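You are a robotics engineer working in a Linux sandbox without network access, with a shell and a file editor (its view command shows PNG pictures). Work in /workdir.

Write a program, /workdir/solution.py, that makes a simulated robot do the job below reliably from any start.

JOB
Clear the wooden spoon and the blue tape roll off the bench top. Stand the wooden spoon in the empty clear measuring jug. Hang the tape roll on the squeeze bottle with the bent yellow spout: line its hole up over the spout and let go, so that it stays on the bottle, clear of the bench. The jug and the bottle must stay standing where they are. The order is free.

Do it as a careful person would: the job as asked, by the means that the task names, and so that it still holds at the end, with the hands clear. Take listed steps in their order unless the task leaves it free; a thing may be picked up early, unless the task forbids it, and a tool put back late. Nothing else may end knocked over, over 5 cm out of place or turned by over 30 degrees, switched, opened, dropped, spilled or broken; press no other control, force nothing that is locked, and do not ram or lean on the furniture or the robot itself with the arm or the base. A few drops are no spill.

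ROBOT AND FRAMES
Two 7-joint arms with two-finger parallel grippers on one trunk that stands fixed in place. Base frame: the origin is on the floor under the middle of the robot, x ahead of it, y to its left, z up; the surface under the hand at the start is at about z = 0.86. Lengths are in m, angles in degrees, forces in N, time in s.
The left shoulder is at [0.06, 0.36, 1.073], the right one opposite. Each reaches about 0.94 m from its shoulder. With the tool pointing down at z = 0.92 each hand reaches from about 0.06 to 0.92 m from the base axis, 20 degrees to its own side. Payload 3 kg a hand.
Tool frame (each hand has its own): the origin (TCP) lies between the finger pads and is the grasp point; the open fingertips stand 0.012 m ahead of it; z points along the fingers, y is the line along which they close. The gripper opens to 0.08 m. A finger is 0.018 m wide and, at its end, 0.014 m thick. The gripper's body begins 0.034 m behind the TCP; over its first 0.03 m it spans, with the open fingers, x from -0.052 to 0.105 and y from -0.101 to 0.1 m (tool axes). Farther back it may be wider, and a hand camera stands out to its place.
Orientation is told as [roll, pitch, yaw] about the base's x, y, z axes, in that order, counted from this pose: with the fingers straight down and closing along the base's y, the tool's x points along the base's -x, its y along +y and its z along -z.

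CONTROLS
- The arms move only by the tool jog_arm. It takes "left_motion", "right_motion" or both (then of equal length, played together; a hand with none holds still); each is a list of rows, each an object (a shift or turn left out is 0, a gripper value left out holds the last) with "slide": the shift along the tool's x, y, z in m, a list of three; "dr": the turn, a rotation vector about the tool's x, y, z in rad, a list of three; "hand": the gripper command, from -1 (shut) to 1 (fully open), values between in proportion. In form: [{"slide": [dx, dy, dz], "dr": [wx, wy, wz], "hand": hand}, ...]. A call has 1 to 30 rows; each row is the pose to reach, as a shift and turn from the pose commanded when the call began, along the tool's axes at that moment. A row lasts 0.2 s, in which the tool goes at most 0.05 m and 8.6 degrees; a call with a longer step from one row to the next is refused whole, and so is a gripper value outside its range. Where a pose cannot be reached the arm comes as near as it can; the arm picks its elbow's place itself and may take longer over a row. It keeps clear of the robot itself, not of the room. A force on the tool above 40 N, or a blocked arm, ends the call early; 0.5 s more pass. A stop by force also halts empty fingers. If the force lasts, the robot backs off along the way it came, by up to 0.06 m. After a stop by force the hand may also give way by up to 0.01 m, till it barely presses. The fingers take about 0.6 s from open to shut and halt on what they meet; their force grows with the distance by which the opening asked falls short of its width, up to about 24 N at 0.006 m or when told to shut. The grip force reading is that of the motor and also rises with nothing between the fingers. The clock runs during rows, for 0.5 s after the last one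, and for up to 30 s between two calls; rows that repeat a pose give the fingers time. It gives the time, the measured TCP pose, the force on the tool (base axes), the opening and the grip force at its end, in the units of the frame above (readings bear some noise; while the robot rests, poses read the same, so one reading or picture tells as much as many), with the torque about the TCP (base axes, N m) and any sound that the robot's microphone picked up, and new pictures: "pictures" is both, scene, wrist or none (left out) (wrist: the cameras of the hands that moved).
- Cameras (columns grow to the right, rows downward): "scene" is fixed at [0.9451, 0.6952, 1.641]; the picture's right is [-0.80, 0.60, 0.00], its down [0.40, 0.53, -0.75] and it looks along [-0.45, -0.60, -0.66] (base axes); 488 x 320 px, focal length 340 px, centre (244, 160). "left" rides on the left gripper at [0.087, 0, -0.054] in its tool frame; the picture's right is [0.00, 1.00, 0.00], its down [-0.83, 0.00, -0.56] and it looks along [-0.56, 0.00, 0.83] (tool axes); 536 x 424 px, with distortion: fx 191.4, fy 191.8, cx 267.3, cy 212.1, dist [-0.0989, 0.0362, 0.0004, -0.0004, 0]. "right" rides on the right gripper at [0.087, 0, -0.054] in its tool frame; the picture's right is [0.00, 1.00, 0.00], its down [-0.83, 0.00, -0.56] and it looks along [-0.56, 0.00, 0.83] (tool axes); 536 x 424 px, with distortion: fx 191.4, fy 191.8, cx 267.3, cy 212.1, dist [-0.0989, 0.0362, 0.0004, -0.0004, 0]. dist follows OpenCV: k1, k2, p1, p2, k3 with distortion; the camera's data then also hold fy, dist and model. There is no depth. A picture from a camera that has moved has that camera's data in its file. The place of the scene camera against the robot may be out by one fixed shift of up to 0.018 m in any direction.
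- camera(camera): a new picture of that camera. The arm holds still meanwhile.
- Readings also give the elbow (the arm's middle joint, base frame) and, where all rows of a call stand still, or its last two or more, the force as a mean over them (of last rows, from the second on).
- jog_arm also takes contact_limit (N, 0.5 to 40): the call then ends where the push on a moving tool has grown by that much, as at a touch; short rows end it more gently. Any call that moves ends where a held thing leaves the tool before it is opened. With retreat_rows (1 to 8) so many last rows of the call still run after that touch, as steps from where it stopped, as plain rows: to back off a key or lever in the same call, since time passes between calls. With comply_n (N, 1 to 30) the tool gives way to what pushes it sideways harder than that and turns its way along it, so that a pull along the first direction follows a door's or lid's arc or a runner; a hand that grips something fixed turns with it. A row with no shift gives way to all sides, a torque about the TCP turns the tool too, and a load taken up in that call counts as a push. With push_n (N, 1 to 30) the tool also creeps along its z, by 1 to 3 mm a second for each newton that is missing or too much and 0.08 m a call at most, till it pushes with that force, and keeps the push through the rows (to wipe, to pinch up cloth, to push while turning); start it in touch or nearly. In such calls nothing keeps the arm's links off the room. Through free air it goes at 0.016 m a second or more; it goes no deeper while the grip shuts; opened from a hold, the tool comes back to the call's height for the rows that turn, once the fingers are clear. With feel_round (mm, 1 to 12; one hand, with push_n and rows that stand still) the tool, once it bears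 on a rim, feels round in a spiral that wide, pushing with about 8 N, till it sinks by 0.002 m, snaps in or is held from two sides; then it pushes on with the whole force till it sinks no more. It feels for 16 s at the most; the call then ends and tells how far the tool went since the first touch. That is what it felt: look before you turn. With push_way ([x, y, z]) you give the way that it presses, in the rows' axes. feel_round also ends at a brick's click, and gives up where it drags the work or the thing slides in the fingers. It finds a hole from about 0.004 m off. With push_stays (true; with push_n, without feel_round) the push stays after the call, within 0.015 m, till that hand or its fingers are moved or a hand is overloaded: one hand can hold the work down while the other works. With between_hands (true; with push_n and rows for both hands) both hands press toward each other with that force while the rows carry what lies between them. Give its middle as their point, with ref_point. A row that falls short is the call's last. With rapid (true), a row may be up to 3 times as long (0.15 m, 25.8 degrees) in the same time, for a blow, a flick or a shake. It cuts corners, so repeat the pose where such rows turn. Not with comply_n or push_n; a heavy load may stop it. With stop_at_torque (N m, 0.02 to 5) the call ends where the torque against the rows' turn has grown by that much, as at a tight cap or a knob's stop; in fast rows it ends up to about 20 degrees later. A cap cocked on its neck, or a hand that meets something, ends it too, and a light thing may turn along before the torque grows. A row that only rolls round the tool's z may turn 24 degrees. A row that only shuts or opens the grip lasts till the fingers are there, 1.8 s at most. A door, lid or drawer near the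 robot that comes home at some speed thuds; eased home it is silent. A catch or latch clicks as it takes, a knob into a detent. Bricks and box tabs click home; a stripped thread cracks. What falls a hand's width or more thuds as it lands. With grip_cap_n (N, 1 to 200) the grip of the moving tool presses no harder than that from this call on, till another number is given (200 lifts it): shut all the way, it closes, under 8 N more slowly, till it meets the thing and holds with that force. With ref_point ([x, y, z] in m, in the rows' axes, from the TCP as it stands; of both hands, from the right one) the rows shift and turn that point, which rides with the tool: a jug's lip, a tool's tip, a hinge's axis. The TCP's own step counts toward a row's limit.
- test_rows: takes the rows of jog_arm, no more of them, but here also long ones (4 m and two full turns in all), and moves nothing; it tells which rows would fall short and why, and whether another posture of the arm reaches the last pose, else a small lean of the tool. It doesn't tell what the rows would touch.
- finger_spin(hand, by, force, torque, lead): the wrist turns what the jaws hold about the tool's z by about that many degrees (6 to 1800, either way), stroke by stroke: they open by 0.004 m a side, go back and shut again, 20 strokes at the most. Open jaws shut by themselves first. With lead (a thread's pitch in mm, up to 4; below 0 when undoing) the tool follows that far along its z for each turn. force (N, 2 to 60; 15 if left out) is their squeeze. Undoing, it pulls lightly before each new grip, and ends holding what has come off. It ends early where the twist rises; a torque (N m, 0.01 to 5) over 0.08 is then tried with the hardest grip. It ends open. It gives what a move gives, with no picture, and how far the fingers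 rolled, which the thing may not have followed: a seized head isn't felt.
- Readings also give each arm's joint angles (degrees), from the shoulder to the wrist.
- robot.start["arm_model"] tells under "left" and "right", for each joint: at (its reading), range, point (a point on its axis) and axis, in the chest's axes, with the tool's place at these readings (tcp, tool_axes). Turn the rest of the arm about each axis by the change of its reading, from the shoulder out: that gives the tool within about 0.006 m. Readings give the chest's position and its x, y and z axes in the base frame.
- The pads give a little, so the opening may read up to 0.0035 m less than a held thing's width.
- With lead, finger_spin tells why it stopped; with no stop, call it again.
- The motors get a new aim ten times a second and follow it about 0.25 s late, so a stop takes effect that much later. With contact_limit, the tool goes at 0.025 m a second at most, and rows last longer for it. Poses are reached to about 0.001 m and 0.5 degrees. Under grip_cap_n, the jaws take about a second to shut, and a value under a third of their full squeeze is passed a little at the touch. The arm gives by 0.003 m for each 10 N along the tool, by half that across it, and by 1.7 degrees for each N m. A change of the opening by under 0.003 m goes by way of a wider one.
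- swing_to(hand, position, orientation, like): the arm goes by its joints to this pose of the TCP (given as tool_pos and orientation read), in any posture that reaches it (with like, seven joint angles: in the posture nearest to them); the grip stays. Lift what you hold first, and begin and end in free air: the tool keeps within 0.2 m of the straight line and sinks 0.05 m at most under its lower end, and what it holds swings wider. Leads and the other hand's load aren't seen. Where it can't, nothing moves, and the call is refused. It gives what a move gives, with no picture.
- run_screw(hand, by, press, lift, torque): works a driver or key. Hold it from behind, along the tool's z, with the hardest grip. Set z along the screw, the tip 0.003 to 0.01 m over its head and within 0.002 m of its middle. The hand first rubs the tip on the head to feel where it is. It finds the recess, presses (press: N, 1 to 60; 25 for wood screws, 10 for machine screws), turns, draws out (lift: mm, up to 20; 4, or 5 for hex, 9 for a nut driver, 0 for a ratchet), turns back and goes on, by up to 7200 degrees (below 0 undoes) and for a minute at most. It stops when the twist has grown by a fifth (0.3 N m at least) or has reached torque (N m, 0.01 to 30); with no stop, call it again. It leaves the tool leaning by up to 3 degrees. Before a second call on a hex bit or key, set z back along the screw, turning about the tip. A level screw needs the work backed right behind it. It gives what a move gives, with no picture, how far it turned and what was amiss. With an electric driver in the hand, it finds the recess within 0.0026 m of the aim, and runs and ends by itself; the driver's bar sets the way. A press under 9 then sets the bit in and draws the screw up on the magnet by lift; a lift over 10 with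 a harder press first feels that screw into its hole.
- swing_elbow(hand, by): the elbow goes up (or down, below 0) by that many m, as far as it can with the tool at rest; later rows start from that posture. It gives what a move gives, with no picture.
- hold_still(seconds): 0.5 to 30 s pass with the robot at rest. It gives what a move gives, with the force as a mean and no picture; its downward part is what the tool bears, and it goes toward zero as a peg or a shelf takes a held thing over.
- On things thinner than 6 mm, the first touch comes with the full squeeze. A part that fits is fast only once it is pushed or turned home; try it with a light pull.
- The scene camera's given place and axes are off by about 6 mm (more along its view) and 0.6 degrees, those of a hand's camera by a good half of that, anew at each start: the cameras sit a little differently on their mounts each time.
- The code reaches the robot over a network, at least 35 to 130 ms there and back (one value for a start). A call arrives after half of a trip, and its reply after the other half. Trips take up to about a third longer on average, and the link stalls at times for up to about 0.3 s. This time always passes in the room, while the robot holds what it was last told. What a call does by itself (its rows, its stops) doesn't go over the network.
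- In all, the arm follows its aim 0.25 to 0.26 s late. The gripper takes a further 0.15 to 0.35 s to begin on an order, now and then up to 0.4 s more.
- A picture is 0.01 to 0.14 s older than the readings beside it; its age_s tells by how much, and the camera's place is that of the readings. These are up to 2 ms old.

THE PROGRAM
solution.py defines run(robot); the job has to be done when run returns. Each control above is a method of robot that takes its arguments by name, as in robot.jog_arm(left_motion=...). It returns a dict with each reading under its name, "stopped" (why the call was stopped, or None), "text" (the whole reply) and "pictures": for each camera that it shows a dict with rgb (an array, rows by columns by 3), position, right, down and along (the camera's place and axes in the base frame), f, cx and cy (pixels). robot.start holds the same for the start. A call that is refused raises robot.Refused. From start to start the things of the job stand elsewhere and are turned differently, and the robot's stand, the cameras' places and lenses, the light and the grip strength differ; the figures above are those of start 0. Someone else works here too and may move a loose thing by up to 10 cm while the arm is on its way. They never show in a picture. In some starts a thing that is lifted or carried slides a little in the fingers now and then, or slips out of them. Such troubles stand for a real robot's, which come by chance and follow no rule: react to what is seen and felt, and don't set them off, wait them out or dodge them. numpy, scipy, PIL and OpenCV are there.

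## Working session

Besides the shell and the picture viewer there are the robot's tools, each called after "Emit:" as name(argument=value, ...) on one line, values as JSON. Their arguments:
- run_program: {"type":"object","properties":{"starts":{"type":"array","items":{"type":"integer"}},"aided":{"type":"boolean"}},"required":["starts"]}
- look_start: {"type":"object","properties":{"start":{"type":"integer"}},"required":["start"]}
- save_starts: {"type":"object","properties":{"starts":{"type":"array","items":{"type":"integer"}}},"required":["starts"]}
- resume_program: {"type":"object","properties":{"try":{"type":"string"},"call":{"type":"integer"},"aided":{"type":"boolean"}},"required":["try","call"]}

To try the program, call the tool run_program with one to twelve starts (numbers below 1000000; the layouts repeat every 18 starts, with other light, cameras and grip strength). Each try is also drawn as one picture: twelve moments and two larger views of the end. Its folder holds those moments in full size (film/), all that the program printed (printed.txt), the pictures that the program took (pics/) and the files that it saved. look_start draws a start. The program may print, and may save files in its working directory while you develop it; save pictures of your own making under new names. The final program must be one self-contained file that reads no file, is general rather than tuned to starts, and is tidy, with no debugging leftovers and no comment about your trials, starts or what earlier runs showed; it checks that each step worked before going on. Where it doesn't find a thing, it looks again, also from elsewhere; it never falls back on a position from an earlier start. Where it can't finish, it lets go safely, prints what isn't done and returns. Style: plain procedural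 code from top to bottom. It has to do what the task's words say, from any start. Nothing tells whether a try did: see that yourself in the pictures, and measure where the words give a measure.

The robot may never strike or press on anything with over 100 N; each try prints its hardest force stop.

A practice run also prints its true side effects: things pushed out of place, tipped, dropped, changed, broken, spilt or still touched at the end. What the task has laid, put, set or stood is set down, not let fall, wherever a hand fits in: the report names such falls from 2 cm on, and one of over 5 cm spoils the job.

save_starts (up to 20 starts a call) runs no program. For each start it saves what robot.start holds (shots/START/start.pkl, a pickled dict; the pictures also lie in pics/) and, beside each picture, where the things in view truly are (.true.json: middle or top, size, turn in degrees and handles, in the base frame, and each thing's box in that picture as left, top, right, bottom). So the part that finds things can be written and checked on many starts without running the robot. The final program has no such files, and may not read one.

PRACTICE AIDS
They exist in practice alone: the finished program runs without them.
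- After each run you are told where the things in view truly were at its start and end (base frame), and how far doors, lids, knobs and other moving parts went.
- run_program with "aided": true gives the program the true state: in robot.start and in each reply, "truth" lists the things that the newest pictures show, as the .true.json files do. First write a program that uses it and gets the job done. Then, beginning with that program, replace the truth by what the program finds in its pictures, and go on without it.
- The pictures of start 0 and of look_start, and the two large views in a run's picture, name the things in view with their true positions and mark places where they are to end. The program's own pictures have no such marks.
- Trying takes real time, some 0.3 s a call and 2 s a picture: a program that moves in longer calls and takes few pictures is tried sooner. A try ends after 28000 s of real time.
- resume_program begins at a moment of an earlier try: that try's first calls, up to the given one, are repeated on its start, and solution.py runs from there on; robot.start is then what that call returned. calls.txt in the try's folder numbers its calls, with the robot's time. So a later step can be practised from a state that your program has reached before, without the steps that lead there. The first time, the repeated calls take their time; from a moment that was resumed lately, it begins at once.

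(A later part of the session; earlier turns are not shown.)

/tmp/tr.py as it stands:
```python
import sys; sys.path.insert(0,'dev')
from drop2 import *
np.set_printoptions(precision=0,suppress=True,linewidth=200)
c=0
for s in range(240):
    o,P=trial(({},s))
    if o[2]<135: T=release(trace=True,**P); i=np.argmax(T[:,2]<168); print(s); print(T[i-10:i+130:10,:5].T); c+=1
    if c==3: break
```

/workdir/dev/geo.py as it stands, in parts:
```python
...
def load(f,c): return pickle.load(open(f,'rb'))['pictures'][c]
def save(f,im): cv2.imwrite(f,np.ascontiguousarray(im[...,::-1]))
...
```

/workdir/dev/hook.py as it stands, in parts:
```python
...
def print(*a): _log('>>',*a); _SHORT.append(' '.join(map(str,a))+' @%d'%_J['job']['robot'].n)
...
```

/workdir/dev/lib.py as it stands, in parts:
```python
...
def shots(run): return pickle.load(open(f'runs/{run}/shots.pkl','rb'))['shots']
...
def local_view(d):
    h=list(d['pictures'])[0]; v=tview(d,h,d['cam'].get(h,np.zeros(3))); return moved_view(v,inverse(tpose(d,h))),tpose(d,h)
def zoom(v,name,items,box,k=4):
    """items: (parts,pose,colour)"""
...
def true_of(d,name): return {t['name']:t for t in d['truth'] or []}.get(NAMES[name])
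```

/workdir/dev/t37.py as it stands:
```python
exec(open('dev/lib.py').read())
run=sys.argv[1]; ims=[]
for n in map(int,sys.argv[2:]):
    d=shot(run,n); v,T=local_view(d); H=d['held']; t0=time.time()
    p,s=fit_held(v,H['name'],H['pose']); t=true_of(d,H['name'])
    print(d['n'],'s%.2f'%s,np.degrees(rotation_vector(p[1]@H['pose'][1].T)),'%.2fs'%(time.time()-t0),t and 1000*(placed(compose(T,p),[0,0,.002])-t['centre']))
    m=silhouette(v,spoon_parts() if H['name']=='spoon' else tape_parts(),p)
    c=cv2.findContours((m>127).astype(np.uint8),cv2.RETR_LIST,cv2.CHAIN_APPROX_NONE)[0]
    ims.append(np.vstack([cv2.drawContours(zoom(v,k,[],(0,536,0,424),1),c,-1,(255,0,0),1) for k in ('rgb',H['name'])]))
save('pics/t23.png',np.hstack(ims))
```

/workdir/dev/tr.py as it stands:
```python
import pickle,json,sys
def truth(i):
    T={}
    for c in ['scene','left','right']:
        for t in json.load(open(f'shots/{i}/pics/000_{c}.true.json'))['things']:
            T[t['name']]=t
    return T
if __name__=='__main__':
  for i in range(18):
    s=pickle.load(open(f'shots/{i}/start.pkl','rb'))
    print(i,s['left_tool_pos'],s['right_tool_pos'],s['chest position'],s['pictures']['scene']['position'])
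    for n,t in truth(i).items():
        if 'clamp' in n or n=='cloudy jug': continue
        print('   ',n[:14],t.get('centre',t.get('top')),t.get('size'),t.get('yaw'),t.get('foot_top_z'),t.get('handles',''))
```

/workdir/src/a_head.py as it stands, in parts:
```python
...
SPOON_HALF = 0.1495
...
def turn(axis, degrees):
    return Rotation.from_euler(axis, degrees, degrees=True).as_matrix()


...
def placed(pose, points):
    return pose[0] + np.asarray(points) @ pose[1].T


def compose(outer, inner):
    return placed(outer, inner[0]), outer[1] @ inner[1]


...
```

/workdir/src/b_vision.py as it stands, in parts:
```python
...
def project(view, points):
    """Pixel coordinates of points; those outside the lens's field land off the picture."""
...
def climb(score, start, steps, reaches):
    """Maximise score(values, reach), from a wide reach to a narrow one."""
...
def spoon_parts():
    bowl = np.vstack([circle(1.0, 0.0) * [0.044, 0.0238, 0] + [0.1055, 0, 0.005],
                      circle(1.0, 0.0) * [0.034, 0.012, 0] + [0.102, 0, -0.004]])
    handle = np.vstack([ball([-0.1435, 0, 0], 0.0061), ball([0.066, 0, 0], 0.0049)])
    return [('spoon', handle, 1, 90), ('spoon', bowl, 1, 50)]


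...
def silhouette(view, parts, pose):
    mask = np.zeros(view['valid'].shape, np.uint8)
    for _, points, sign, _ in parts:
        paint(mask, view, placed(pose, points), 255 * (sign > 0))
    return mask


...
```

```bash
cd /workdir && cat src/b_vision.py
```

```text
# ---------------------------------------------------------------- pictures

def project(view, points):
    """Pixel coordinates of points; those outside the lens's field land off the picture."""
    local = (points - view['position']) @ view['axes']
    depth = np.maximum(local[..., 2], 1e-3)
    x, y = local[..., 0] / depth, local[..., 1] / depth
    k1, k2, p1, p2, k3 = view['dist']
    r2 = np.minimum(x * x + y * y, 6.0)
    gain = 1 + r2 * (k1 + r2 * (k2 + r2 * k3))
    u = x * gain + 2 * p1 * x * y + p2 * (r2 + 2 * x * x)
    v = y * gain + 2 * p2 * x * y + p1 * (r2 + 2 * y * y)
    offset = np.stack([u, v], -1) * view['focal']
    return view['centre'] + offset / np.maximum(np.linalg.norm(offset, axis=-1, keepdims=True) / FAR_OFF, 1)


def outline(view, points, samples, offsets=(0,)):
    """Pixels spread evenly round the outline of a convex body, each also moved along it by the offsets."""
    rays = points - view['position']
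    rays /= np.linalg.norm(rays, axis=1, keepdims=True)
    middle = rays.mean(0)
    upright = view['axes'][:, 1] - middle * (view['axes'][:, 1] @ middle) / (middle @ middle)
    flat = rays @ np.stack([np.cross(upright, middle), upright], 1) / np.maximum(rays @ middle, 1e-3)[:, None]
    corners = cv2.convexHull(flat.astype(np.float32), returnPoints=False)[:, 0]
    loop = points[np.append(corners, corners[0])]
    run = np.append(0, np.cumsum(np.linalg.norm(np.diff(loop, axis=0), axis=1)))
    at = (run[corners.argmin()] + np.arange(samples)[:, None] * run[-1] / samples + offsets) % run[-1]
    return project(view, np.stack([np.interp(at, run, column) for column in loop.T], -1))


def paint(mask, view, points, value):
    """Fill the part of a picture that a convex body covers."""
    cv2.fillPoly(mask, [np.round(16 * outline(view, points, 240)).astype(np.int32)], value, cv2.LINE_AA, 4)


def sample(image, pixels):
    return ndimage.map_coordinates(image, [pixels[..., 1], pixels[..., 0]], order=1)


def ramp(values, low, high):
    return np.clip((values - low) / (high - low), 0, 1).astype(np.float32)


def moved_view(view, pose):
    return {**view, 'position': placed(pose, view['position']), 'axes': pose[1] @ view['axes']}


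def gripper_shapes(width):
    """Corner points, in the tool frame, of convex pieces that cover the fingers and the body."""
    pieces = [[(0, 0.013), (0.015, 0.013), (0.015, -0.006), (0, -0.006)],
              [(0.007, -0.004), (0.016, -0.004), (0.029, -0.021), (0.029, -0.04), (0.013, -0.04)]]
    fingers = [[[x, side * (width / 2 + y), z] for y, z in piece for x in (-0.0105, 0.0105)]
               for piece in pieces for side in (-1, 1)]
    body = [[[0.021, y + dy, z] for dy in (0, 0.02) for z in (-0.034, -0.07)] for y in np.arange(-0.1, 0.09, 0.02)]
    return fingers + body


def held_shapes(name, pose):
    """Convex pieces that cover a held thing, with a little to spare."""
    if name == 'spoon':
        return [placed(pose, ball([0, 0, 0], 0.002)[:, None] + part[1]).reshape(-1, 3) for part in spoon_parts()]
    section = np.array([circle(r, z, 24) for r in (0.036, 0.0615) for z in (-0.011, 0.011)])
    return [placed(pose, section[:, [k - 1, k]]).reshape(-1, 3) for k in range(24)]


def blank(view, shapes):
    for shape in shapes:
        paint(view['valid'], view, np.array(shape), 0.0)


def make_view(picture):
    """Camera model and colour maps of a picture; colours count from the bench's own."""
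    view = {'position': np.array(picture['position'], float),
            'axes': np.stack([picture[k] for k in ('right', 'down', 'along')], 1),
            'focal': np.array([picture['f'], picture.get('fy', picture['f'])]),
            'centre': np.array([picture['cx'], picture['cy']]) - 0.5,
            'dist': picture.get('dist', np.zeros(5))}
    log = np.log(cv2.GaussianBlur(picture['rgb'].astype(np.float32), (0, 0), 0.6) + 6)
    red, blue, light = log[..., 0] - log[..., 1], log[..., 2] - log[..., 1], log[..., 1]
    wood = (red > 0.02) & (red < 0.3) & (blue < -0.2) & (blue > -0.65)
    if wood.sum() < 500:
        wood[:] = True
    wood &= light >= np.median(light[wood])
    red, blue, light = (c - np.median(c[wood]) for c in (red, blue, light))
    cool = blue - red
    # Grain, shade and glare change how strong the bench's colour is, but hardly its hue.
    hue = red + 0.35 * blue
    hue -= np.percentile(hue[wood], 70)
    disc = cv2.getStructuringElement(cv2.MORPH_ELLIPSE, (7, 7))
    line = np.maximum(cv2.morphologyEx(light, cv2.MORPH_BLACKHAT, disc),
                      cv2.morphologyEx(light, cv2.MORPH_TOPHAT, disc))
    view['tape'] = ramp(cool, 0.55, 1.0) * ramp(light - blue, -1.0, -1.25)
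    view['grey'] = ramp(cool, 0.08, 0.32) * ramp(cool, 0.9, 0.7) * ramp(light, -1.2, -0.9)
    view['yellow'] = ramp(-blue, 0.06, 0.3) * ramp(red, 0.15, 0.08)
    view['spoon'] = ramp(hue, 0.03, 0.085) * ramp(red, 0.0, 0.05) * ramp(red, 0.45, 0.35)
    view['dark'] = ramp(light, -0.35, -1.1)
    view['black'] = ramp(cv2.erode(light, np.ones((3, 3))), -1.0, -1.4)
    view['hole'] = ramp(light, -0.5, -0.8) * ramp(cool, 0.2, 0.05)
    view['line'] = ramp(line, 0.03, 0.3)
    view['bare'] = ramp(cool, 0.28, 0.2) * ramp(red, 0.3, 0.2) * ramp(light, -0.8, -0.6)
    view['plain'] = cv2.erode(view['bare'] * (1 - view['yellow']), np.ones((3, 3)))
    view['plain'] *= ramp(cv2.blur(view['line'], (5, 5)), 0.3, 0.1)
    view['valid'] = np.ones(light.shape, np.float32)
    return view


def plan_view(views, name, z, area, cell):
    """One colour map of several views, laid onto the level plane at height z."""
    xs, ys = np.arange(area[0], area[1], cell), np.arange(area[2], area[3], cell)
    points = np.stack(np.meshgrid(xs, ys, [z], indexing='ij'), -1)[:, :, 0]
    total, weight = 0.0, 0.0
    for view in views:
        pixels = project(view, points)
        seen = sample(view['valid'], pixels) / np.sum((points - view['position']) ** 2, -1)
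        total, weight = total + seen * sample(view[name], pixels), weight + seen
    return (total / np.maximum(weight, 1e-6)).astype(np.float32)


def stencil(inside, outside, cell):
    """A filter that gives the mean over the inside points less the mean over the outside ones."""
    half = int(np.abs(np.vstack([inside, outside])[:, :2]).max() / cell) + 2
    kernel = np.zeros((2 * half + 1, 2 * half + 1), np.float32)
    for points, sign in ((inside, 1), (outside, -1)):
        index = np.round(points[:, :2] / cell).astype(int) + half
        np.add.at(kernel, tuple(index.T), sign / len(points))
    return kernel


def matched(plan, inside, outside, cell):
    return cv2.filter2D(plan, -1, stencil(inside, outside, cell), borderType=cv2.BORDER_CONSTANT)


def peaks(scores, area, cell, count):
    """Places (x, y, score, index) of the highest separate peaks of a score map."""
    index = np.argwhere(scores == ndimage.maximum_filter(scores, int(0.04 / cell)))
    index = index[np.argsort(-scores[tuple(index.T)])[:count]]
    return [(area[0] + i * cell, area[2] + j * cell, scores[i, j], (i, j)) for i, j in index]


def outline_score(views, parts, pose, reach, least=0.4):
    """Mean colour contrast across the outlines of a thing's convex parts.

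    A part is (colour map, points, sign, number of samples); reach is in pixels. Hidden
    stretches are left out of the mean, as long as the least share of the outline shows.
    """
    total, seen, count = 0.0, 0.0, 0
    for view in views:
        for name, points, sign, samples in parts:
            edge = outline(view, placed(pose, points), samples, (-0.001, 0, 0.001))
            normal = (edge[:, 2] - edge[:, 0])[:, ::-1] * [1, -1]
            normal /= np.linalg.norm(normal, axis=1, keepdims=True) + 1e-9
            pixels = edge[:, 1] + reach * np.array([-1, -0.4, 0.4, 1])[:, None, None] * normal
            weight = sample(view['valid'], pixels).min(0)
            total += sign * weight @ ([0.5, 0.5, -0.5, -0.5] @ sample(view[name], pixels))
            seen, count = seen + weight.sum(), count + samples
    return total / max(seen, least * count)


def climb(score, start, steps, reaches):
    """Maximise score(values, reach), from a wide reach to a narrow one."""
    values, steps = np.array(start, float), np.array(steps, float)
    for reach in reaches:
        simplex = np.vstack([np.zeros(len(values)), np.eye(len(values)) * reach / reaches[0]])
        best = optimize.minimize(lambda d: -score(values + d * steps, reach), simplex[0], method='Nelder-Mead',
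                                 options={'initial_simplex': simplex, 'xatol': 0.02, 'fatol': 1e-3,
                                          'maxfev': 70 * len(values)})
        values = values + best.x * steps
    return values, -best.fun


# ---------------------------------------------------------------- finding the things

def spoon_parts():
    bowl = np.vstack([circle(1.0, 0.0) * [0.044, 0.0238, 0] + [0.1055, 0, 0.005],
                      circle(1.0, 0.0) * [0.034, 0.012, 0] + [0.102, 0, -0.004]])
    handle = np.vstack([ball([-0.1435, 0, 0], 0.0061), ball([0.066, 0, 0], 0.0049)])
    return [('spoon', handle, 1, 90), ('spoon', bowl, 1, 50)]


def tape_parts(face=1):
    outer = np.vstack([circle(TAPE_OUTER, z, 48) for z in (-TAPE_HALF, TAPE_HALF)])
    return [('tape', outer, 1, 80), ('tape', circle(TAPE_CORE, face * TAPE_HALF, 48), -1, 60)]


def bottle_parts():
    profile = [(0.034, 0.0), (0.037, 0.005), (0.037, 0.103), (0.0345, 0.116), (0.029, 0.129), (0.021, 0.142)]
    parts = [('grey', np.vstack([circle(r, z) for r, z in profile]), 1, 60),
             ('yellow', np.vstack([circle(0.0212, z) for z in (0.143, 0.164)]), 1, 60)]
    balls = [ball([x, 0, z], r) for x, z, r in SPOUT]
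    for piece in ((0, 1), (3, 4), (5, 6, 7)):
        parts.append(('yellow', np.vstack([balls[k] for k in piece]), 1, 14 * len(piece)))
    return parts


def refit(views, name, guess):
    """Pose and score of a thing that rests on the bench close to the guess."""
    if name == 'jug':
        return fit_jug(views, *guess[0][:2], heading(guess[1][:, 0]))
    parts = {'spoon': spoon_parts, 'tape': tape_parts, 'bottle': bottle_parts}[name]()
    freedoms = [[0.005, 0, 0, 0, 0, 0], [0, 0.005, 0, 0, 0, 0], [0, 0, 0, 0, 0, 4]]
    return fit_free(views, parts, guess, np.array(freedoms[:2] if name == 'tape' else freedoms))


def bare_share(views, points):
    """The share of some places on the bench that shows bare, as far as they can be seen."""
    seen, bare = np.array([[sample(view[name], project(view, points)) for view in views] for name in ('valid', 'bare')])
    return np.vdot(seen, bare) / (seen.sum() + 1)


def find_spoon(views, area):
    """The best outline of a spoon that has bare bench round it."""
    cell, z = 0.003, BENCH + 0.006
    plan = plan_view(views, 'spoon', z, area, cell)
    axis = np.outer(np.linspace(-0.14, 0.055, 40), [1, 0, 0])
    oval = circle(1.0, 0.0, 20)
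    inside = np.vstack([axis, oval * [0.033, 0.016, 0] + [0.106, 0, 0]])
    outside = np.vstack([axis + [0, 0.016, 0], axis - [0, 0.016, 0], oval * [0.055, 0.034, 0] + [0.106, 0, 0]])
    yaws = np.arange(0, 360, 4)
    scores = np.array([matched(plan, inside @ turn('z', a).T, outside @ turn('z', a).T, cell) for a in yaws])
    fits = []
    for x, y, _, (i, j) in peaks(scores.max(0), area, cell, 2):
        pose, score = refit(views, 'spoon', standing(x, y, yaws[scores[:, i, j].argmax()], z))
        fits.append((pose, score * min(bare_share(views, placed(pose, outside)) + 0.2, 1)))
    return max(fits, key=lambda fit: fit[1])


def find_tape(views, area):
    cell = 0.003
    plan = plan_view(views, 'tape', BENCH + 2 * TAPE_HALF, area, cell)
    scores = matched(plan, circle(0.05, 0), np.vstack([circle(0.028, 0), circle(0.08, 0)]), cell)
    x, y, _, _ = peaks(scores, area, cell, 1)[0]
    return refit(views, 'tape', standing(x, y, 0, BENCH + TAPE_HALF))


def spout_heading(views, x, y):
    """The heading at which the arch of the spout stands out most in yellow."""
    line = np.array([[np.interp(t, range(len(SPOUT)), SPOUT[:, k]) for k in (0, 1)] for t in np.linspace(2.5, 7, 20)])
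    yaws = np.arange(0, 360, 2)
    points = np.stack([x + np.outer(np.cos(np.radians(yaws)), line[:, 0]),
                       y + np.outer(np.sin(np.radians(yaws)), line[:, 0]),
                       BENCH + np.tile(line[:, 1], (len(yaws), 1))], -1)
    total = 0.0
    for view in views:
        thin = cv2.morphologyEx(view['yellow'], cv2.MORPH_TOPHAT, np.ones((13, 13), np.uint8))
        total = total + sample(cv2.GaussianBlur(thin * view['valid'], (0, 0), 1.5), project(view, points)).mean(1)
    return yaws[np.argmax(total)]


def find_bottle(views, area):
    cell = 0.004
    body = sum(plan_view(views, 'grey', BENCH + z, area, cell) for z in (0.01, 0.04, 0.07)) / 3
    cap = plan_view(views, 'yellow', BENCH + 0.154, area, cell)
    scores = matched(cap, circle(0.012, 0), circle(0.042, 0), cell) * (0.3 + cv2.blur(body, (9, 9)))
    fits = [fit_free(views, bottle_parts()[:2], standing(x, y, 0), 0.005 * np.eye(6)[:2])
            for x, y, _, _ in peaks(scores, area, cell, 3)]
    x, y, _ = max(fits, key=lambda fit: fit[1])[0][0]
    return refit(views, 'bottle', standing(x, y, spout_heading(views, x, y)))


def rim_score(views, x, y, reach):
    """How clearly the jug's rim shows as a thin line around (x, y)."""
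    total, seen = 0.0, 0.0
    radii = RIM_RADIUS + 0.001 * np.array([-reach / 2, 0, reach / 2, -9, 9])
    points = radii[:, None, None] * circle(1.0, 0, 72) + [x, y, BENCH + RIM_HEIGHT]
    for view in views:
        pixels = project(view, points)
        weight = sample(view['valid'], pixels).min(0)
        line = sample(view['line'], pixels)
        total, seen = total + weight @ (line[:3].mean(0) - line[3:].mean(0)), seen + weight.sum()
    return total / max(seen, 36 * len(views))


def fit_jug(views, x, y, yaw):
    (x, y), score = climb(lambda v, reach: rim_score(views, *v, reach), [x, y], [0.003, 0.003], [5, 2])
    return standing(x, y, yaw), score


def find_jug(views, area):
    """The best rim that has a dark handle beside it and bare bench under it."""
    cell = 0.002
    plan = cv2.GaussianBlur(plan_view(views, 'line', BENCH + RIM_HEIGHT, area, cell), (0, 0), 0.8)
    scores = matched(plan, circle(RIM_RADIUS, 0, 120),
                     np.vstack([circle(RIM_RADIUS + d, 0, 120) for d in (-0.01, 0.01)]), cell)
    yaws = np.arange(0, 360, 5)
    handle = np.array([[[-0.086, 0, z] for z in (0.04, 0.06, 0.08, 0.095)] @ turn('z', a).T for a in yaws])
    fits = []
    for x, y, _, _ in peaks(scores, area, cell, 5):
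        (foot, _), score = fit_jug(views, x, y, 0)
        dark = np.mean([sample(v['dark'], project(v, foot + handle)).mean(1) for v in views], 0)
        on_bench = bare_share(views, foot + circle(0.05, 0))
        fits.append(((foot, turn('z', yaws[np.argmax(dark)])), score * (1 + dark.max()) / 2 * (0.3 + 0.7 * on_bench)))
    return max(fits, key=lambda fit: fit[1])


def find_standing_spoon(views, jug):
    """The spoon with its tip on the jug's floor and its handle leaning over the rim."""
    def pose(values):
        lean, x, y = np.clip(values[1:], (28, -0.04, -0.025), (44, -0.005, 0.025))
        return compose(jug, spoon_in_jug(values[0], lean, [x, y, 0.005]))

    def score(values, reach):
        return outline_score(views, spoon_parts()[:1], pose(values), reach)

    guesses = [[toward, 37, -0.028, y] for toward in range(0, 360, 3) for y in (-0.012, 0, 0.012)]
    values, best = climb(score, max(guesses, key=lambda v: score(v, 6)), [3, 3, 0.004, 0.004], [6, 2.5])
    return pose(values), best


def find_hanging_tape(views, bottle):
    """The roll round the bottle's neck, at one of the slants at which it can come to rest."""
    fits = []
    for tilt, x, z in ((46, 17, 144), (25, 20, 165), (20, 0, 125), (0, 0, 112)):
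        guess = compose(bottle, tape_on_bottle(tilt, x, z))
        pose, score = fit_free(views, tape_parts(), guess, np.eye(6)[:5] * [0.005, 0.005, 0.005, 8, 8, 0])
        height = (pose[0] - bottle[0]) @ pose[1][:, 2] / pose[1][2, 2]
        threaded = np.linalg.norm(bottle[0] + height * UP - pose[0]) < 0.045 and 0.06 < pose[0][2] - BENCH < 0.2
        fits.append((pose, score * threaded))
    return max(fits, key=lambda fit: fit[1])


def fit_free(views, parts, guess, freedoms, reaches=(8, 2.5)):
    """Refine a pose along the given freedoms, each a row (shift, turn) in the thing's own axes."""
    def pose(values):
        change = values @ freedoms
        return compose(guess, (change[:3], turn_by(np.radians(change[3:]))))

    values, score = climb(lambda v, reach: outline_score(views, parts, pose(v), reach),
                          np.zeros(len(freedoms)), np.ones(len(freedoms)), reaches)
    return pose(values), score


def silhouette(view, parts, pose):
    mask = np.zeros(view['valid'].shape, np.uint8)
    for _, points, sign, _ in parts:
        paint(mask, view, placed(pose, points), 255 * (sign > 0))
    return mask


def fit_held(view, name, last):
    """Pose of a held thing in the tool frame, from the area that its colour fills.

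    Between flat pads it can slide and swivel, but hardly shift or turn in any other way.
    """
    parts = spoon_parts() if name == 'spoon' else tape_parts()
    evidence = (2 * view[name] - 1) * view['valid'] / (1 + np.vdot(silhouette(view, parts, last), view['valid']))

    def pose(values):
        along, deeper, swivel, aside, askew = values
        change = [along, aside, deeper], turn('z' if name == 'spoon' else 'x', askew)
        return compose((np.zeros(3), turn('y', swivel)), compose(last, change))

    def score(values, _):
        doubt = abs(values[0]) + ((values[1] / 0.07) ** 2 if name == 'spoon' else 0)
        return np.vdot(silhouette(view, parts, pose(values)), evidence) - doubt

    guesses = [(along, 0, swivel, 0, 0) for along in (-0.012, 0, 0.012) for swivel in range(-60, 61, 6)]
    values, best = climb(score, max(guesses, key=lambda v: score(v, 0)), [0.006, 0.002, 3, 0.001, 1], [2, 2, 1])
    return pose(values), best


def camera_error(views):
    """How far a hand's camera sits from its given place, from where it shows the open pads."""
    pads = [('dark', np.array([[x, side * y, z] for x in (-0.009, 0.009) for y in (0.0404, 0.0494)
                               for z in (-0.0046, 0.012)]), 1, 60) for side in (-1, 1)]
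    pose, score = fit_free(views, pads, (np.zeros(3), np.eye(3)), 0.003 * np.eye(6)[:3], [12, 5, 2])
    return -pose[0] if score > 0.3 else np.zeros(3)
```

```bash
cd /workdir && OMP_NUM_THREADS=1 python3 dev/t37.py 045_start3041 23 25 31; cat dev/lib.py
```

```text
23 s0.92 [-0.004  0.538 -0.025] 0.43s None
25 s0.94 [-0.081 -7.052 -0.918] 0.55s None
31 s0.90 [-0.001 -0.255 -0.081] 0.38s None
import glob,pickle,sys,time
sys.path.insert(0,'/workdir/dev')
exec(''.join(open(f).read() for f in sorted(glob.glob('/workdir/src/[a-z]_*.py'))))
from geo import save,hcat,vcat
from tr import truth as truth0
np.set_printoptions(precision=3,suppress=True,linewidth=170)
def tpose(r,h): return np.array(r[h+'_tool_pos']),turn('xyz',r[h+'_orientation'])@TOOL_DOWN
def tview(r,h,e=np.zeros(3)):
    v=make_view(r['pictures'][h]); v['rgb']=r['pictures'][h]['rgb']
    if h!='scene':
        T=tpose(r,h); v=moved_view(v,inverse(T)); v['position']=v['position']+e; blank(v,gripper_shapes(r[h+'_gripper_width'])); v=moved_view(v,T)
    return v
def true_poses(ts):
    T={t['name']:t for t in ts}; o={}
    if 'wooden spoon' in T: t=T['wooden spoon']; o['spoon']=standing(*t['centre'][:2],t['yaw'],BENCH+.006)
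    if 'masking tape roll' in T: t=T['masking tape roll']; o['tape']=standing(*t['centre'][:2],0,BENCH+.0095)
    if 'wash bottle' in T: t=T['wash bottle']; p=standing(*t['centre'][:2],t['yaw']+180); o['bottle']=shifted(p,-.015*p[1][:,0])
    if 'cloudy measuring jug' in T: t=T['cloudy measuring jug']; p=standing(*t['centre'][:2],t['yaw']); o['jug']=shifted(p,.0135*p[1][:,0])
    return o
def err(p,t): return '%5.1f %5.1f %6.1f'%(*(1000*(p[0]-t[0])[:2]),heading((t[1].T@p[1])[:,0]))
def draw(v,parts,pose,im=None,col=(255,0,0)):
    im=np.ascontiguousarray(v['rgb']).copy() if im is None else im
    for n,P,s,k in parts:
        h=cv2.convexHull(project(v,placed(pose,P)).astype(np.float32)); cv2.polylines(im,[np.round(h*16).astype(np.int32)],True,col,1,cv2.LINE_AA,4)
    return im
def layout_job(i):
    s=pickle.load(open(f'shots/{i}/start.pkl','rb')); ts=list(truth0(i).values())
    f=glob.glob(f'runs/011_start{i+18}/survey.pkl')
    if f:
        D=pickle.load(open(f[0],'rb')); V=[tview(d,list(d['pictures'])[0]) for d in D[1:]]; ts=sum([d['truth'] for d in D],[])
    else: V=[tview(s,h) for h in('left','right','scene')]
    job={'now':dict(s),'arms':{h:arm_model(s,h) for h in HANDS},'things':true_poses(ts),'held':None,'failed':[]}
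    job['clutter']=map_clutter(V+[tview(s,h) for h in HANDS],job['things'])
    for h in HANDS:
        arm=job['arms'][h]; p=(PARKED*[1,HANDS[h],1],TOOL_DOWN)
        q,m=solve_arm(arm,first_guesses(arm,p[0][None])[1:2],stacked([p]),40); job['now'][h+'_joint angles']=q[0]
    return job
def shots(run): return pickle.load(open(f'runs/{run}/shots.pkl','rb'))['shots']
def shot(run,n): return [d for d in shots(run) if d['n']>=n][0]
def local_view(d):
    h=list(d['pictures'])[0]; v=tview(d,h,d['cam'].get(h,np.zeros(3))); return moved_view(v,inverse(tpose(d,h))),tpose(d,h)
def zoom(v,name,items,box,k=4):
    """items: (parts,pose,colour)"""
    src=v['rgb'] if name=='rgb' else np.repeat((255*v[name]).astype(np.uint8)[...,None],3,-1)
    src=(src*(0.6+0.4*v['valid'][...,None])).astype(np.uint8)
    im=cv2.resize(np.ascontiguousarray(src[box[2]:box[3],box[0]:box[1]]),None,fx=k,fy=k,interpolation=cv2.INTER_CUBIC)
    for parts,pose,col in items:
        for n,P,s,_ in parts:
            h=cv2.convexHull(((project(v,placed(pose,P))-[box[0],box[2]]+.5)*k-.5).astype(np.float32)); cv2.polylines(im,[np.round(h*16).astype(np.int32)],True,col,1,cv2.LINE_AA,4)
    return im
NAMES={'spoon':'wooden spoon','tape':'masking tape roll','bottle':'wash bottle','jug':'cloudy measuring jug'}
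def true_of(d,name): return {t['name']:t for t in d['truth'] or []}.get(NAMES[name])
```

View /workdir/pics/t23.png

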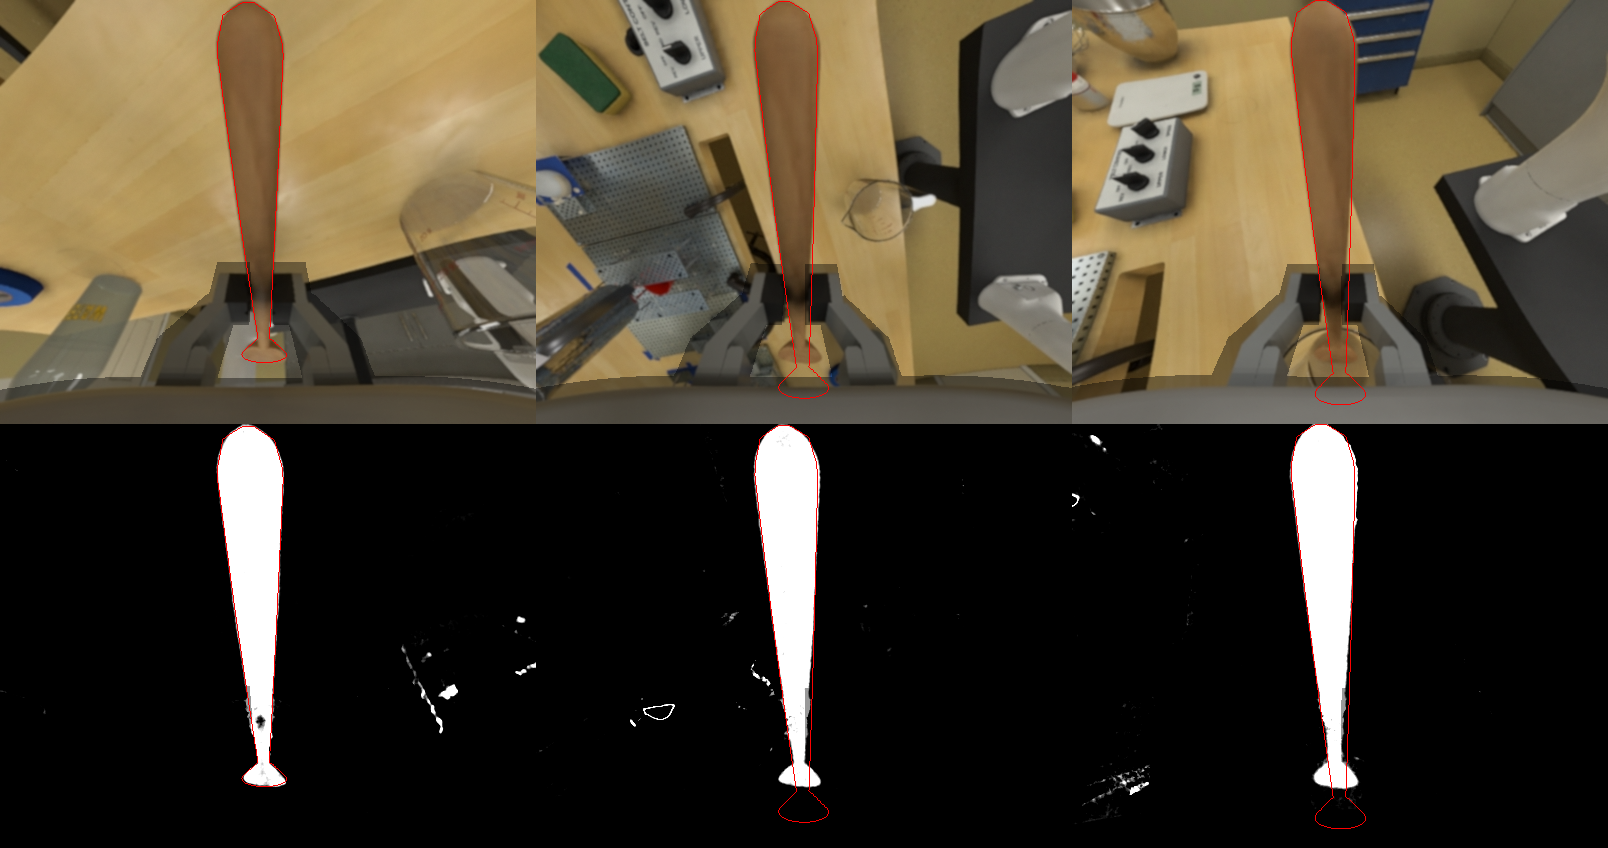

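```bash
cd /workdir && ls runs | sed 's/_.*//' | sort | uniq -c | awk '{printf "%s:%s ",$2,$1}'; echo; ls runs/*/shots.pkl | sed 's/runs.//;s/_.*//' | sort | uniq -c | awk '{printf "%s:%s ",$2,$1}'; echo; du -sh runs; df -h . | tail -1; for r in runs/04[2359]_*; do echo -n "${r#runs/} "; grep "held spoon" $r/log.txt | sed 's/.*held spoon s[0-9.]* //; s/ w .*//; s/turn//' | awk '{gsub(/[\[\]]/," "); printf "(%d,%d,%d|%d) ",$1,$2,$3,$5}'; echo; done; ls dev
```

```text
003:1 004:1 005:1 006:4 007:1 008:1 009:1 010:2 011:10 012:1 013:1 014:3 015:6 016:6 017:6 018:8 019:2 020:12 021:6 022:6 023:12 024:12 025:3 033:1 035:1 036:1 037:1 038:1 039:6 040:1 041:4 042:12 043:12 044:4 045:12 046:1 047:1 048:1 049:12 
014:3 015:3 016:6 017:6 018:8 020:12 021:5 022:6 023:11 025:2 033:1 035:1 039:6 041:4 042:12 043:12 044:4 045:12 049:12 
4.1G	runs
/dev/vda        252G  6.0G   76G   8% /
042_start3000 (-55,0,18|0) (-55,0,18|0) (-53,0,26|7) (-53,1,26|0) (-53,1,26|0) 
042_start3001 (-25,0,7|0) (-26,0,8|0) (-26,0,8|0) (-26,0,7|0) (-26,0,8|0) 
042_start3002 (-54,-3,5|-4) (-52,0,25|12) (-51,0,31|4) (-51,0,31|0) (-51,0,32|0) 
042_start3003 (-53,0,17|0) (-53,0,16|0) (-53,0,15|0) (-53,0,16|0) (-53,0,16|0) 
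042_start3004 (-23,0,13|0) (-23,0,12|0) (-23,0,12|0) (-23,0,12|0) (-23,0,12|0) 
042_start3005 (-53,1,17|0) (-52,1,18|0) (-52,1,18|0) (-52,1,18|0) (-51,1,19|0) 
042_start3006 (-54,0,16|1) (-56,0,17|0) (-55,0,17|0) (-56,0,17|0) (-56,0,17|0) 
042_start3007 (-23,0,12|0) (-23,0,12|0) (-23,0,12|0) (-23,0,12|0) (-23,0,12|0) 
042_start3008 (-106,0,56|2) (-107,-1,57|0) (-107,0,58|0) (-107,0,58|0) (-107,0,58|0) 
042_start3009 (-84,0,22|0) (-83,0,23|0) (-82,0,23|0) (-82,0,23|0) (-82,0,24|0) 
042_start3010 (-52,-1,17|0) (-53,-2,18|0) (-53,-2,18|0) (-53,-2,19|0) (-53,-2,19|0) 
042_start3011 (-84,0,22|0) (-84,0,22|0) (-83,0,22|0) (-83,0,22|0) (-83,0,23|0) 
043_start3012 (-51,-1,18|0) (-51,-1,17|0) (-51,-1,18|1) (-50,-1,21|2) (-50,-1,21|0) 
043_start3013 (-84,0,21|0) (-84,0,20|0) (-85,0,20|0) (-84,0,21|0) (-85,0,21|0) 
043_start3014 (-22,-1,13|0) (-22,0,13|0) (-22,0,13|0) (-23,0,12|0) (-22,0,12|0) 
043_start3015 (-54,0,17|0) (-54,0,19|0) (-55,0,18|0) (-55,0,18|0) (-55,0,18|0) 
043_start3016 (-51,0,18|0) (-50,0,20|3) (-50,0,21|0) (-50,0,21|0) (-50,0,21|0) 
043_start3017 (-22,0,13|0) (-23,-1,12|0) (-23,-1,12|0) (-23,-1,13|0) (-23,-1,12|0) 
043_start3025 (53,0,17|1) (52,0,22|-2) (-83,0,22|0) (-81,-1,24|0) (-82,0,25|0) (-82,0,24|0) (-81,-1,24|0) 
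043_start3029 (-84,0,22|0) (-82,0,21|0) (-82,0,21|0) (-82,0,21|0) (-82,0,21|0) 
043_start3031 (-53,0,17|0) (-54,-1,18|0) (-54,0,18|0) (-54,0,18|0) (-54,0,19|0) 
043_start3032 (-23,0,10|0) (-22,-1,12|4) (-19,0,17|7) (-19,0,17|0) (-19,-1,17|0) 
043_start3033 (-53,-1,16|0) (-53,-1,17|0) (-52,-1,17|0) (-52,0,17|0) (-52,-1,17|0) 
043_start3034 (-53,0,18|0) (-53,0,16|0) (-52,1,19|1) (-52,1,19|0) (-52,1,19|0) 
045_start3036 (-52,0,16|0) (-51,0,19|3) (-50,0,21|2) (-51,0,21|0) (-51,0,21|0) 
045_start3037 (-26,0,4|-1) (-26,0,8|4) (-26,0,10|2) (-26,0,10|0) (-26,0,11|0) 
045_start3038 (-52,2,17|0) (-52,0,17|0) (-51,0,18|0) (-51,0,18|0) (-51,0,18|0) 
045_start3039 (-53,0,17|0) (-53,0,17|0) (-52,0,16|0) (-52,0,16|0) (-52,0,15|0) 
045_start3040 (-55,0,19|0) (-54,-1,18|0) (-54,-1,19|0) (-54,-1,19|0) (-54,-1,20|0) 
045_start3041 (-54,0,17|0) (-53,3,1|-7) (-53,3,0|0) (-53,3,0|0) (-53,3,-1|0) 
045_start3042 (-51,0,15|0) (-53,-1,16|0) (-53,-1,17|0) (-53,-1,17|0) (-52,-1,17|0) 
045_start3043 (-53,0,17|0) (-52,0,17|0) (-51,0,19|1) (-52,0,19|0) (-52,0,19|0) 
045_start3044 (105,1,58|-2) (105,1,57|0) (106,2,53|1) (105,2,54|0) (106,2,53|0) 
045_start3045 (-84,0,21|0) (-85,0,23|1) (-82,0,32|6) (-82,0,32|0) (-80,0,38|4) (-78,0,43|3) (-78,0,44|0) (-78,0,43|0) (-77,0,43|0) (-78,0,43|0) 
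045_start3046 (-23,0,12|0) (-23,0,12|1) (-23,0,12|0) (-23,0,12|0) (-23,0,12|0) 
045_start3047 (-110,0,51|0) (-103,0,63|6) (-83,0,20|0) (-23,-1,12|0) (-23,-1,11|0) (-23,0,11|0) (-23,0,11|0) (-23,0,11|0) 
049_start3048 (-53,0,18|0) (-53,0,17|0) (-52,0,16|0) (-52,0,16|0) (-52,0,16|0) 
049_start3049 (-53,0,17|0) (-22,0,12|1) (-22,0,13|1) (-22,0,12|0) (-22,0,12|0) (-22,0,13|0) 
049_start3050 (-25,0,6|2) (-55,0,19|2) (-53,0,20|1) (-50,0,27|5) (-51,0,27|0) (-50,0,27|0) 
049_start3051 (-56,0,4|0) (-56,0,4|0) (-56,0,4|0) (-55,0,4|0) (-56,0,4|0) 
049_start3052 (-53,0,17|0) (-53,1,17|0) (-52,1,16|0) (-52,1,16|0) (-52,1,16|0) 
049_start3053 (-23,1,12|0) (-23,-1,13|0) (-23,0,13|0) (-23,0,13|0) (-23,0,13|0) 
049_start3054 (-82,0,20|0) (-82,-1,23|1) (-81,-1,23|0) (-81,-1,23|0) (-81,-1,23|0) 
049_start3055 (-25,0,6|0) (-24,0,9|5) (-23,-1,10|2) (-23,0,10|0) (-23,-1,10|0) 
049_start3056 (-53,0,18|0) (-55,-1,18|0) (-55,-1,18|0) (-55,-1,18|0) (-55,-1,18|0) 
049_start3057 (-52,0,16|0) (-52,0,16|0) (-52,0,18|2) (-52,0,18|0) (-52,-1,17|0) 
049_start3058 (-23,0,12|0) (-23,0,12|0) (-23,0,12|0) (-22,0,13|0) (-22,0,13|0) 
049_start3059 (-53,2,16|0) (-52,1,17|0) (-52,1,18|0) (-52,1,18|0) (-52,1,18|0) 
a.png
base.py
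col.py
drop.py
drop2.py
drop3.py
ed.py
exp1.py
exp2.py
exp3.py
exp4.py
geo.py
hook.py
lib.py
m_left0.png
m_left1.png
m_right0.png
m_right1.png
m_scene0.png
m_scene1.png
mk.sh
mont.py
plan.py
plan2.py
plan3.py
plan4.py
t1.py
t10.py
t11.py
t12.py
t13.py
t14.py
t15.py
t16.py
t17.py
t18.py
t19.py
t2.py
t20.py
t21.py
t22.py
t23.py
t24.py
t25.py
t26.py
t27.py
t28.py
t29.py
t3.py
t30.py
t31.py
t32.py
t33.py
t34.py
t35.py
t36.py
t37.py
t38.py
t39.py
t4.py
t40.py
t41.py
t42.py
t43.py
t44.py
t45.py
t46.py
t47.py
t48.py
t49.py
t5.py
t50.py
t51.py
t6.py
t7.py
t8.py
t9.py
tr.py
x_rel.py
x_rel2.py
x_rel3.py
```

```bash
cd /workdir && cat dev/t23.py | head -40; cat > dev/t52.py <<'E'
from lib import *
out=[]
for r in sorted(glob.glob('runs/*/shots.pkl')):
    try: S=pickle.load(open(r,'rb'))['shots']
    except Exception as e: print(r,e); continue
    for d in S:
        if d.get('held') and d['held']['name']=='spoon' and 'cam' in d:
            out.append({**d,'run':r.split('/')[1]})
print(len(out),sum(bool(d['truth']) and true_of(d,'spoon') is not None for d in out))
pickle.dump(out,open('/tmp/heldspoon.pkl','wb'))
for d in out:
    if d['truth'] and true_of(d,'spoon'): print(d['run'],d['n'],true_of(d,'spoon')); break
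E
OMP_NUM_THREADS=1 python3 dev/t52.py
```

```text
exec(open('dev/lib.py').read())
run=sys.argv[1]; ims=[]
for n in map(int,sys.argv[2:]):
    d=shot(run,n); v,T=local_view(d); v=moved_view(v,T)
    items=[]
    if 'spoon' in d['things']: items.append((spoon_parts(),d['things']['spoon'],(0,255,0)))
    ims.append(np.vstack([zoom(v,'rgb',items,(0,536,0,424),1),zoom(v,'spoon',items,(0,536,0,424),1)]))
    print(d['n'],true_of(d,'spoon'))
save('pics/t23.png',np.hstack(ims)) 
633 294
014_start0 25 {'name': 'wooden spoon', 'centre': [0.586, -0.189, 0.957], 'size': [0.299, 0.048, 0.016], 'yaw': 11.0, 'tilt': 1, 'foot_top_z': [0.948, 0.966], 'handles': [[0.527, -0.2, 0.956]]}
```

```bash
cd /workdir && cat > dev/t53.py <<'E'
from lib import *
import multiprocessing as mp
D=pickle.load(open('/tmp/heldspoon.pkl','rb'))
def fit2(view,name,last,power,prior=.07):
    parts=spoon_parts()
    axis=placed(last,np.outer(np.linspace(-SPOON_HALF,SPOON_HALF,30),[1,0,0]))
    rows,far=project(view,axis)[:,1],np.linalg.norm(axis-view['position'],axis=1)
    o=np.argsort(rows); weight=(view['valid']*np.interp(np.arange(len(view['valid'])),rows[o],far[o]**power)[:,None]*10**power).astype(np.float32)
    evidence=(2*view[name]-1)*weight/(1+np.vdot(silhouette(view,parts,last),weight))
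    def pose(values):
        along, deeper, swivel, aside, askew = values
        change = [along, aside, deeper], turn('z' if name == 'spoon' else 'x', askew)
        return compose((np.zeros(3), turn('y', swivel)), compose(last, change))
    def score(values, _):
        doubt = abs(values[0]) + ((values[1] / prior) ** 2 if name == 'spoon' else 0)
        return np.vdot(silhouette(view, parts, pose(values)), evidence) - doubt
    guesses = [(along, 0, swivel, 0, 0) for along in (-0.012, 0, 0.012) for swivel in range(-60, 61, 6)]
    values, best = climb(score, max(guesses, key=lambda v: score(v, 0)), [0.006, 0.002, 3, 0.001, 1], [2, 2, 1])
    return pose(values), best
def true_axis(t):
    c=np.array(t['centre']); h=np.array(t['handles'][0]); s=np.sign(c[2]-h[2]); a,b=np.radians([t['yaw'],t['tilt']])
    u=np.array([np.cos(a)*np.cos(b),np.sin(a)*np.cos(b),s*np.sin(b)]); w=(c-h)/np.linalg.norm(c-h)
    return c,(u if u@w>.998 else w)
def one(i):
    d=D[i]; t=d['truth'] and true_of(d,'spoon')
    if not t or not t.get('handles'): return
    v,T=local_view(d); c,u=true_axis(t)
    if np.linalg.norm(c-T[0])>.16: return
    res=[]
    for f in FITS:
        p,s=f(v,'spoon',d['held']['pose']); p=compose(T,p)
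        res.append([*(1000*(placed(p,[SPOON_HALF,0,.002])-(c+SPOON_HALF*u))@T[1]),s])
    return i,d['held']['pose'][0][0]*np.sign(d['held']['pose'][1][0,0]),np.sign(d['held']['pose'][1][0,0]),np.array(res)
from functools import partial
FITS=[fit_held,partial(fit2,power=1),partial(fit2,power=2)]
if __name__=='__main__':
    R=[r for r in mp.Pool(2).map(one,range(len(D)),4) if r]; pickle.dump(R,open('/tmp/t53.pkl','wb'))
    for sg in(-1,1):
        A=np.array([r[3] for r in R if r[2]==sg]); e=np.linalg.norm(A[...,:3],axis=2); print('sign',sg,len(A))
        for k in range(len(FITS)): print(k,'mean',A[:,k].mean(0),'sd',A[:,k].std(0),'pct',np.percentile(e[:,k],[50,90,99,100]).round(1),'min score',A[:,k,3].min().round(2))
    for r in sorted(R,key=lambda r:-np.linalg.norm(r[3][:,:3],axis=1).max())[:25]: print(D[r[0]]['run'],D[r[0]]['n'],round(r[1],3),r[2],r[3].round(1).tolist())
E
time OMP_NUM_THREADS=1 python3 dev/t53.py
```

```text
sign -1 273
0 mean [0.637 0.496 0.374 0.939] sd [2.789 1.556 5.879 0.069] pct [ 2.9  7.7 37.8 41.1] min score 0.62
1 mean [0.679 0.486 0.499 0.906] sd [2.866 1.624 6.245 0.076] pct [ 2.8  7.7 41.8 43.2] min score 0.44
2 mean [0.631 0.469 1.06  0.854] sd [2.887 1.661 4.503 0.116] pct [ 2.9  7.7 15.7 43. ] min score 0.26
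sign 1 21
0 mean [ 1.763 -0.576  0.277  0.921] sd [2.201 1.942 5.326 0.04 ] pct [ 4.8 10.6 11.9 12.1] min score 0.81
1 mean [ 1.657 -0.559  0.139  0.904] sd [2.31  1.922 5.771 0.055] pct [ 4.8 10.7 12.8 13.1] min score 0.72
2 mean [ 1.461 -0.541 -0.257  0.881] sd [2.603 1.933 6.463 0.079] pct [ 4.9 11.8 14.9 15.1] min score 0.61
041_start2025 55 0.053 -1.0 [[-1.3, -0.3, -41.1, 0.9], [-1.1, 0.2, -43.2, 0.8], [0.6, 0.2, -0.7, 0.9]]
041_start2025 48 0.053 -1.0 [[-1.3, -0.8, -37.1, 0.9], [-1.1, -0.4, -42.2, 0.8], [-0.9, -1.8, -42.9, 0.6]]
041_start2025 51 0.053 -1.0 [[-1.1, -0.4, -40.7, 0.9], [-0.9, -1.2, -42.2, 0.8], [0.8, 0.0, 0.1, 0.9]]
041_start2025 53 0.053 -1.0 [[-0.9, 0.2, -39.6, 0.9], [-0.7, -1.8, -41.5, 0.8], [1.0, 0.4, -0.0, 0.9]]
020_start125 69 0.081 -1.0 [[1.4, 2.6, 2.0, 0.8], [-6.6, 5.7, -30.8, 0.6], [-7.4, 4.1, -31.5, 0.4]]
041_start2025 46 0.053 -1.0 [[-0.2, -1.8, -27.7, 0.9], [1.7, -0.4, 4.1, 0.9], [1.8, -0.1, 4.1, 0.9]]
018_start45 47 0.055 -1.0 [[-1.5, -0.0, 7.8, 0.9], [-2.6, 0.2, 14.0, 0.9], [-2.9, 0.1, 16.3, 0.9]]
017_start11 36 0.035 -1.0 [[-13.7, 1.9, 7.0, 1.0], [-13.5, 1.8, 7.1, 0.9], [-13.6, 1.6, 6.9, 0.9]]
017_start11 40 0.035 -1.0 [[-13.7, 1.4, 6.7, 1.0], [-13.7, 1.1, 6.8, 1.0], [-13.7, 1.0, 6.7, 1.0]]
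017_start11 38 0.035 -1.0 [[-13.5, 0.6, 7.1, 1.0], [-13.5, 0.5, 7.1, 1.0], [-13.7, 0.4, 6.4, 0.9]]
044_start2019 56 0.049 1.0 [[5.0, 0.6, -11.0, 0.9], [5.0, 0.5, -12.1, 0.9], [5.0, 0.6, -14.2, 0.9]]
017_start11 34 0.035 -1.0 [[-12.9, 1.4, 7.4, 1.0], [-13.0, 1.2, 7.1, 0.9], [-12.8, 0.8, 7.0, 0.9]]
017_start11 32 0.035 -1.0 [[-12.5, 0.9, 8.0, 1.0], [-12.6, 0.9, 7.8, 0.9], [-12.6, 0.9, 7.7, 0.8]]
044_start2019 54 0.05 1.0 [[4.8, 1.1, -8.9, 0.9], [4.9, 1.2, -10.1, 0.9], [5.2, 1.2, -13.0, 0.9]]
020_start112 51 0.017 -1.0 [[12.1, 1.8, -4.3, 1.1], [12.0, 1.3, -4.6, 1.0], [12.0, 1.4, -4.5, 0.6]]
020_start112 53 0.016 -1.0 [[9.9, 1.7, -6.5, 0.7], [10.8, 1.6, -4.5, 0.7], [10.9, 1.5, -4.5, 0.8]]
020_start112 55 0.016 -1.0 [[9.9, 1.6, -6.3, 0.7], [10.9, 1.7, -4.2, 0.8], [11.1, 1.6, -3.9, 0.8]]
044_start2019 47 0.053 1.0 [[3.9, 3.0, 9.4, 0.9], [3.9, 3.0, 9.6, 0.9], [3.6, 2.9, 10.9, 0.9]]
044_start2019 52 0.051 1.0 [[5.0, 1.3, -6.7, 0.9], [4.8, 1.2, -8.8, 0.9], [5.0, 1.3, -10.2, 0.9]]
015_start2 25 0.054 1.0 [[-0.3, 1.7, 10.7, 0.9], [-0.2, 1.7, 10.6, 0.9], [-0.3, 1.7, 10.6, 0.9]]
025_start1019 44 0.023 -1.0 [[4.5, -0.1, 9.7, 0.9], [4.5, 0.1, 9.7, 0.9], [3.1, 0.5, 10.1, 0.9]]
018_start37 32 0.025 -1.0 [[-1.2, -0.3, 5.5, 0.8], [-1.3, -0.4, 8.2, 0.8], [-1.5, -0.5, 10.5, 0.8]]
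020_start112 48 0.019 -1.0 [[9.7, 1.2, -2.6, 1.1], [9.6, 1.4, -2.3, 0.9], [9.7, 1.5, -2.4, 0.6]]
039_start1017 24 0.053 -1.0 [[-0.7, -0.4, 9.8, 1.0], [-0.6, -0.3, 9.5, 1.0], [-0.5, 0.1, 9.0, 0.9]]
020_start120 56 0.027 -1.0 [[-1.5, 0.7, 8.5, 1.0], [-1.6, 0.7, 8.8, 1.0], [-1.6, 0.7, 8.5, 1.0]]
real	2m18.130s
user	4m26.510s
sys	0m2.641s
```

```bash
cd /workdir && cat > dev/t54.py <<'E'
from t53 import *
ims=[]
for a in sys.argv[1:]:
    run,n=a.split(':'); d=[d for d in D if d['run'].endswith(run) and d['n']==int(n)][0]; v,T=local_view(d)
    items=[(spoon_parts(),f(v,'spoon',d['held']['pose'])[0],c) for f,c in zip([FITS[0],FITS[-1]],[(255,0,0),(0,255,0)])]
    ims.append(np.vstack([zoom(v,k,items,(190,350,0,424),2) for k in('rgb','spoon')]))
save('pics/t23.png',np.hstack([np.hstack(np.split(i,2)) for i in ims]))
E
OMP_NUM_THREADS=1 python3 dev/t54.py 2025:46 2025:48 125:69
```

```text
(no output)
```

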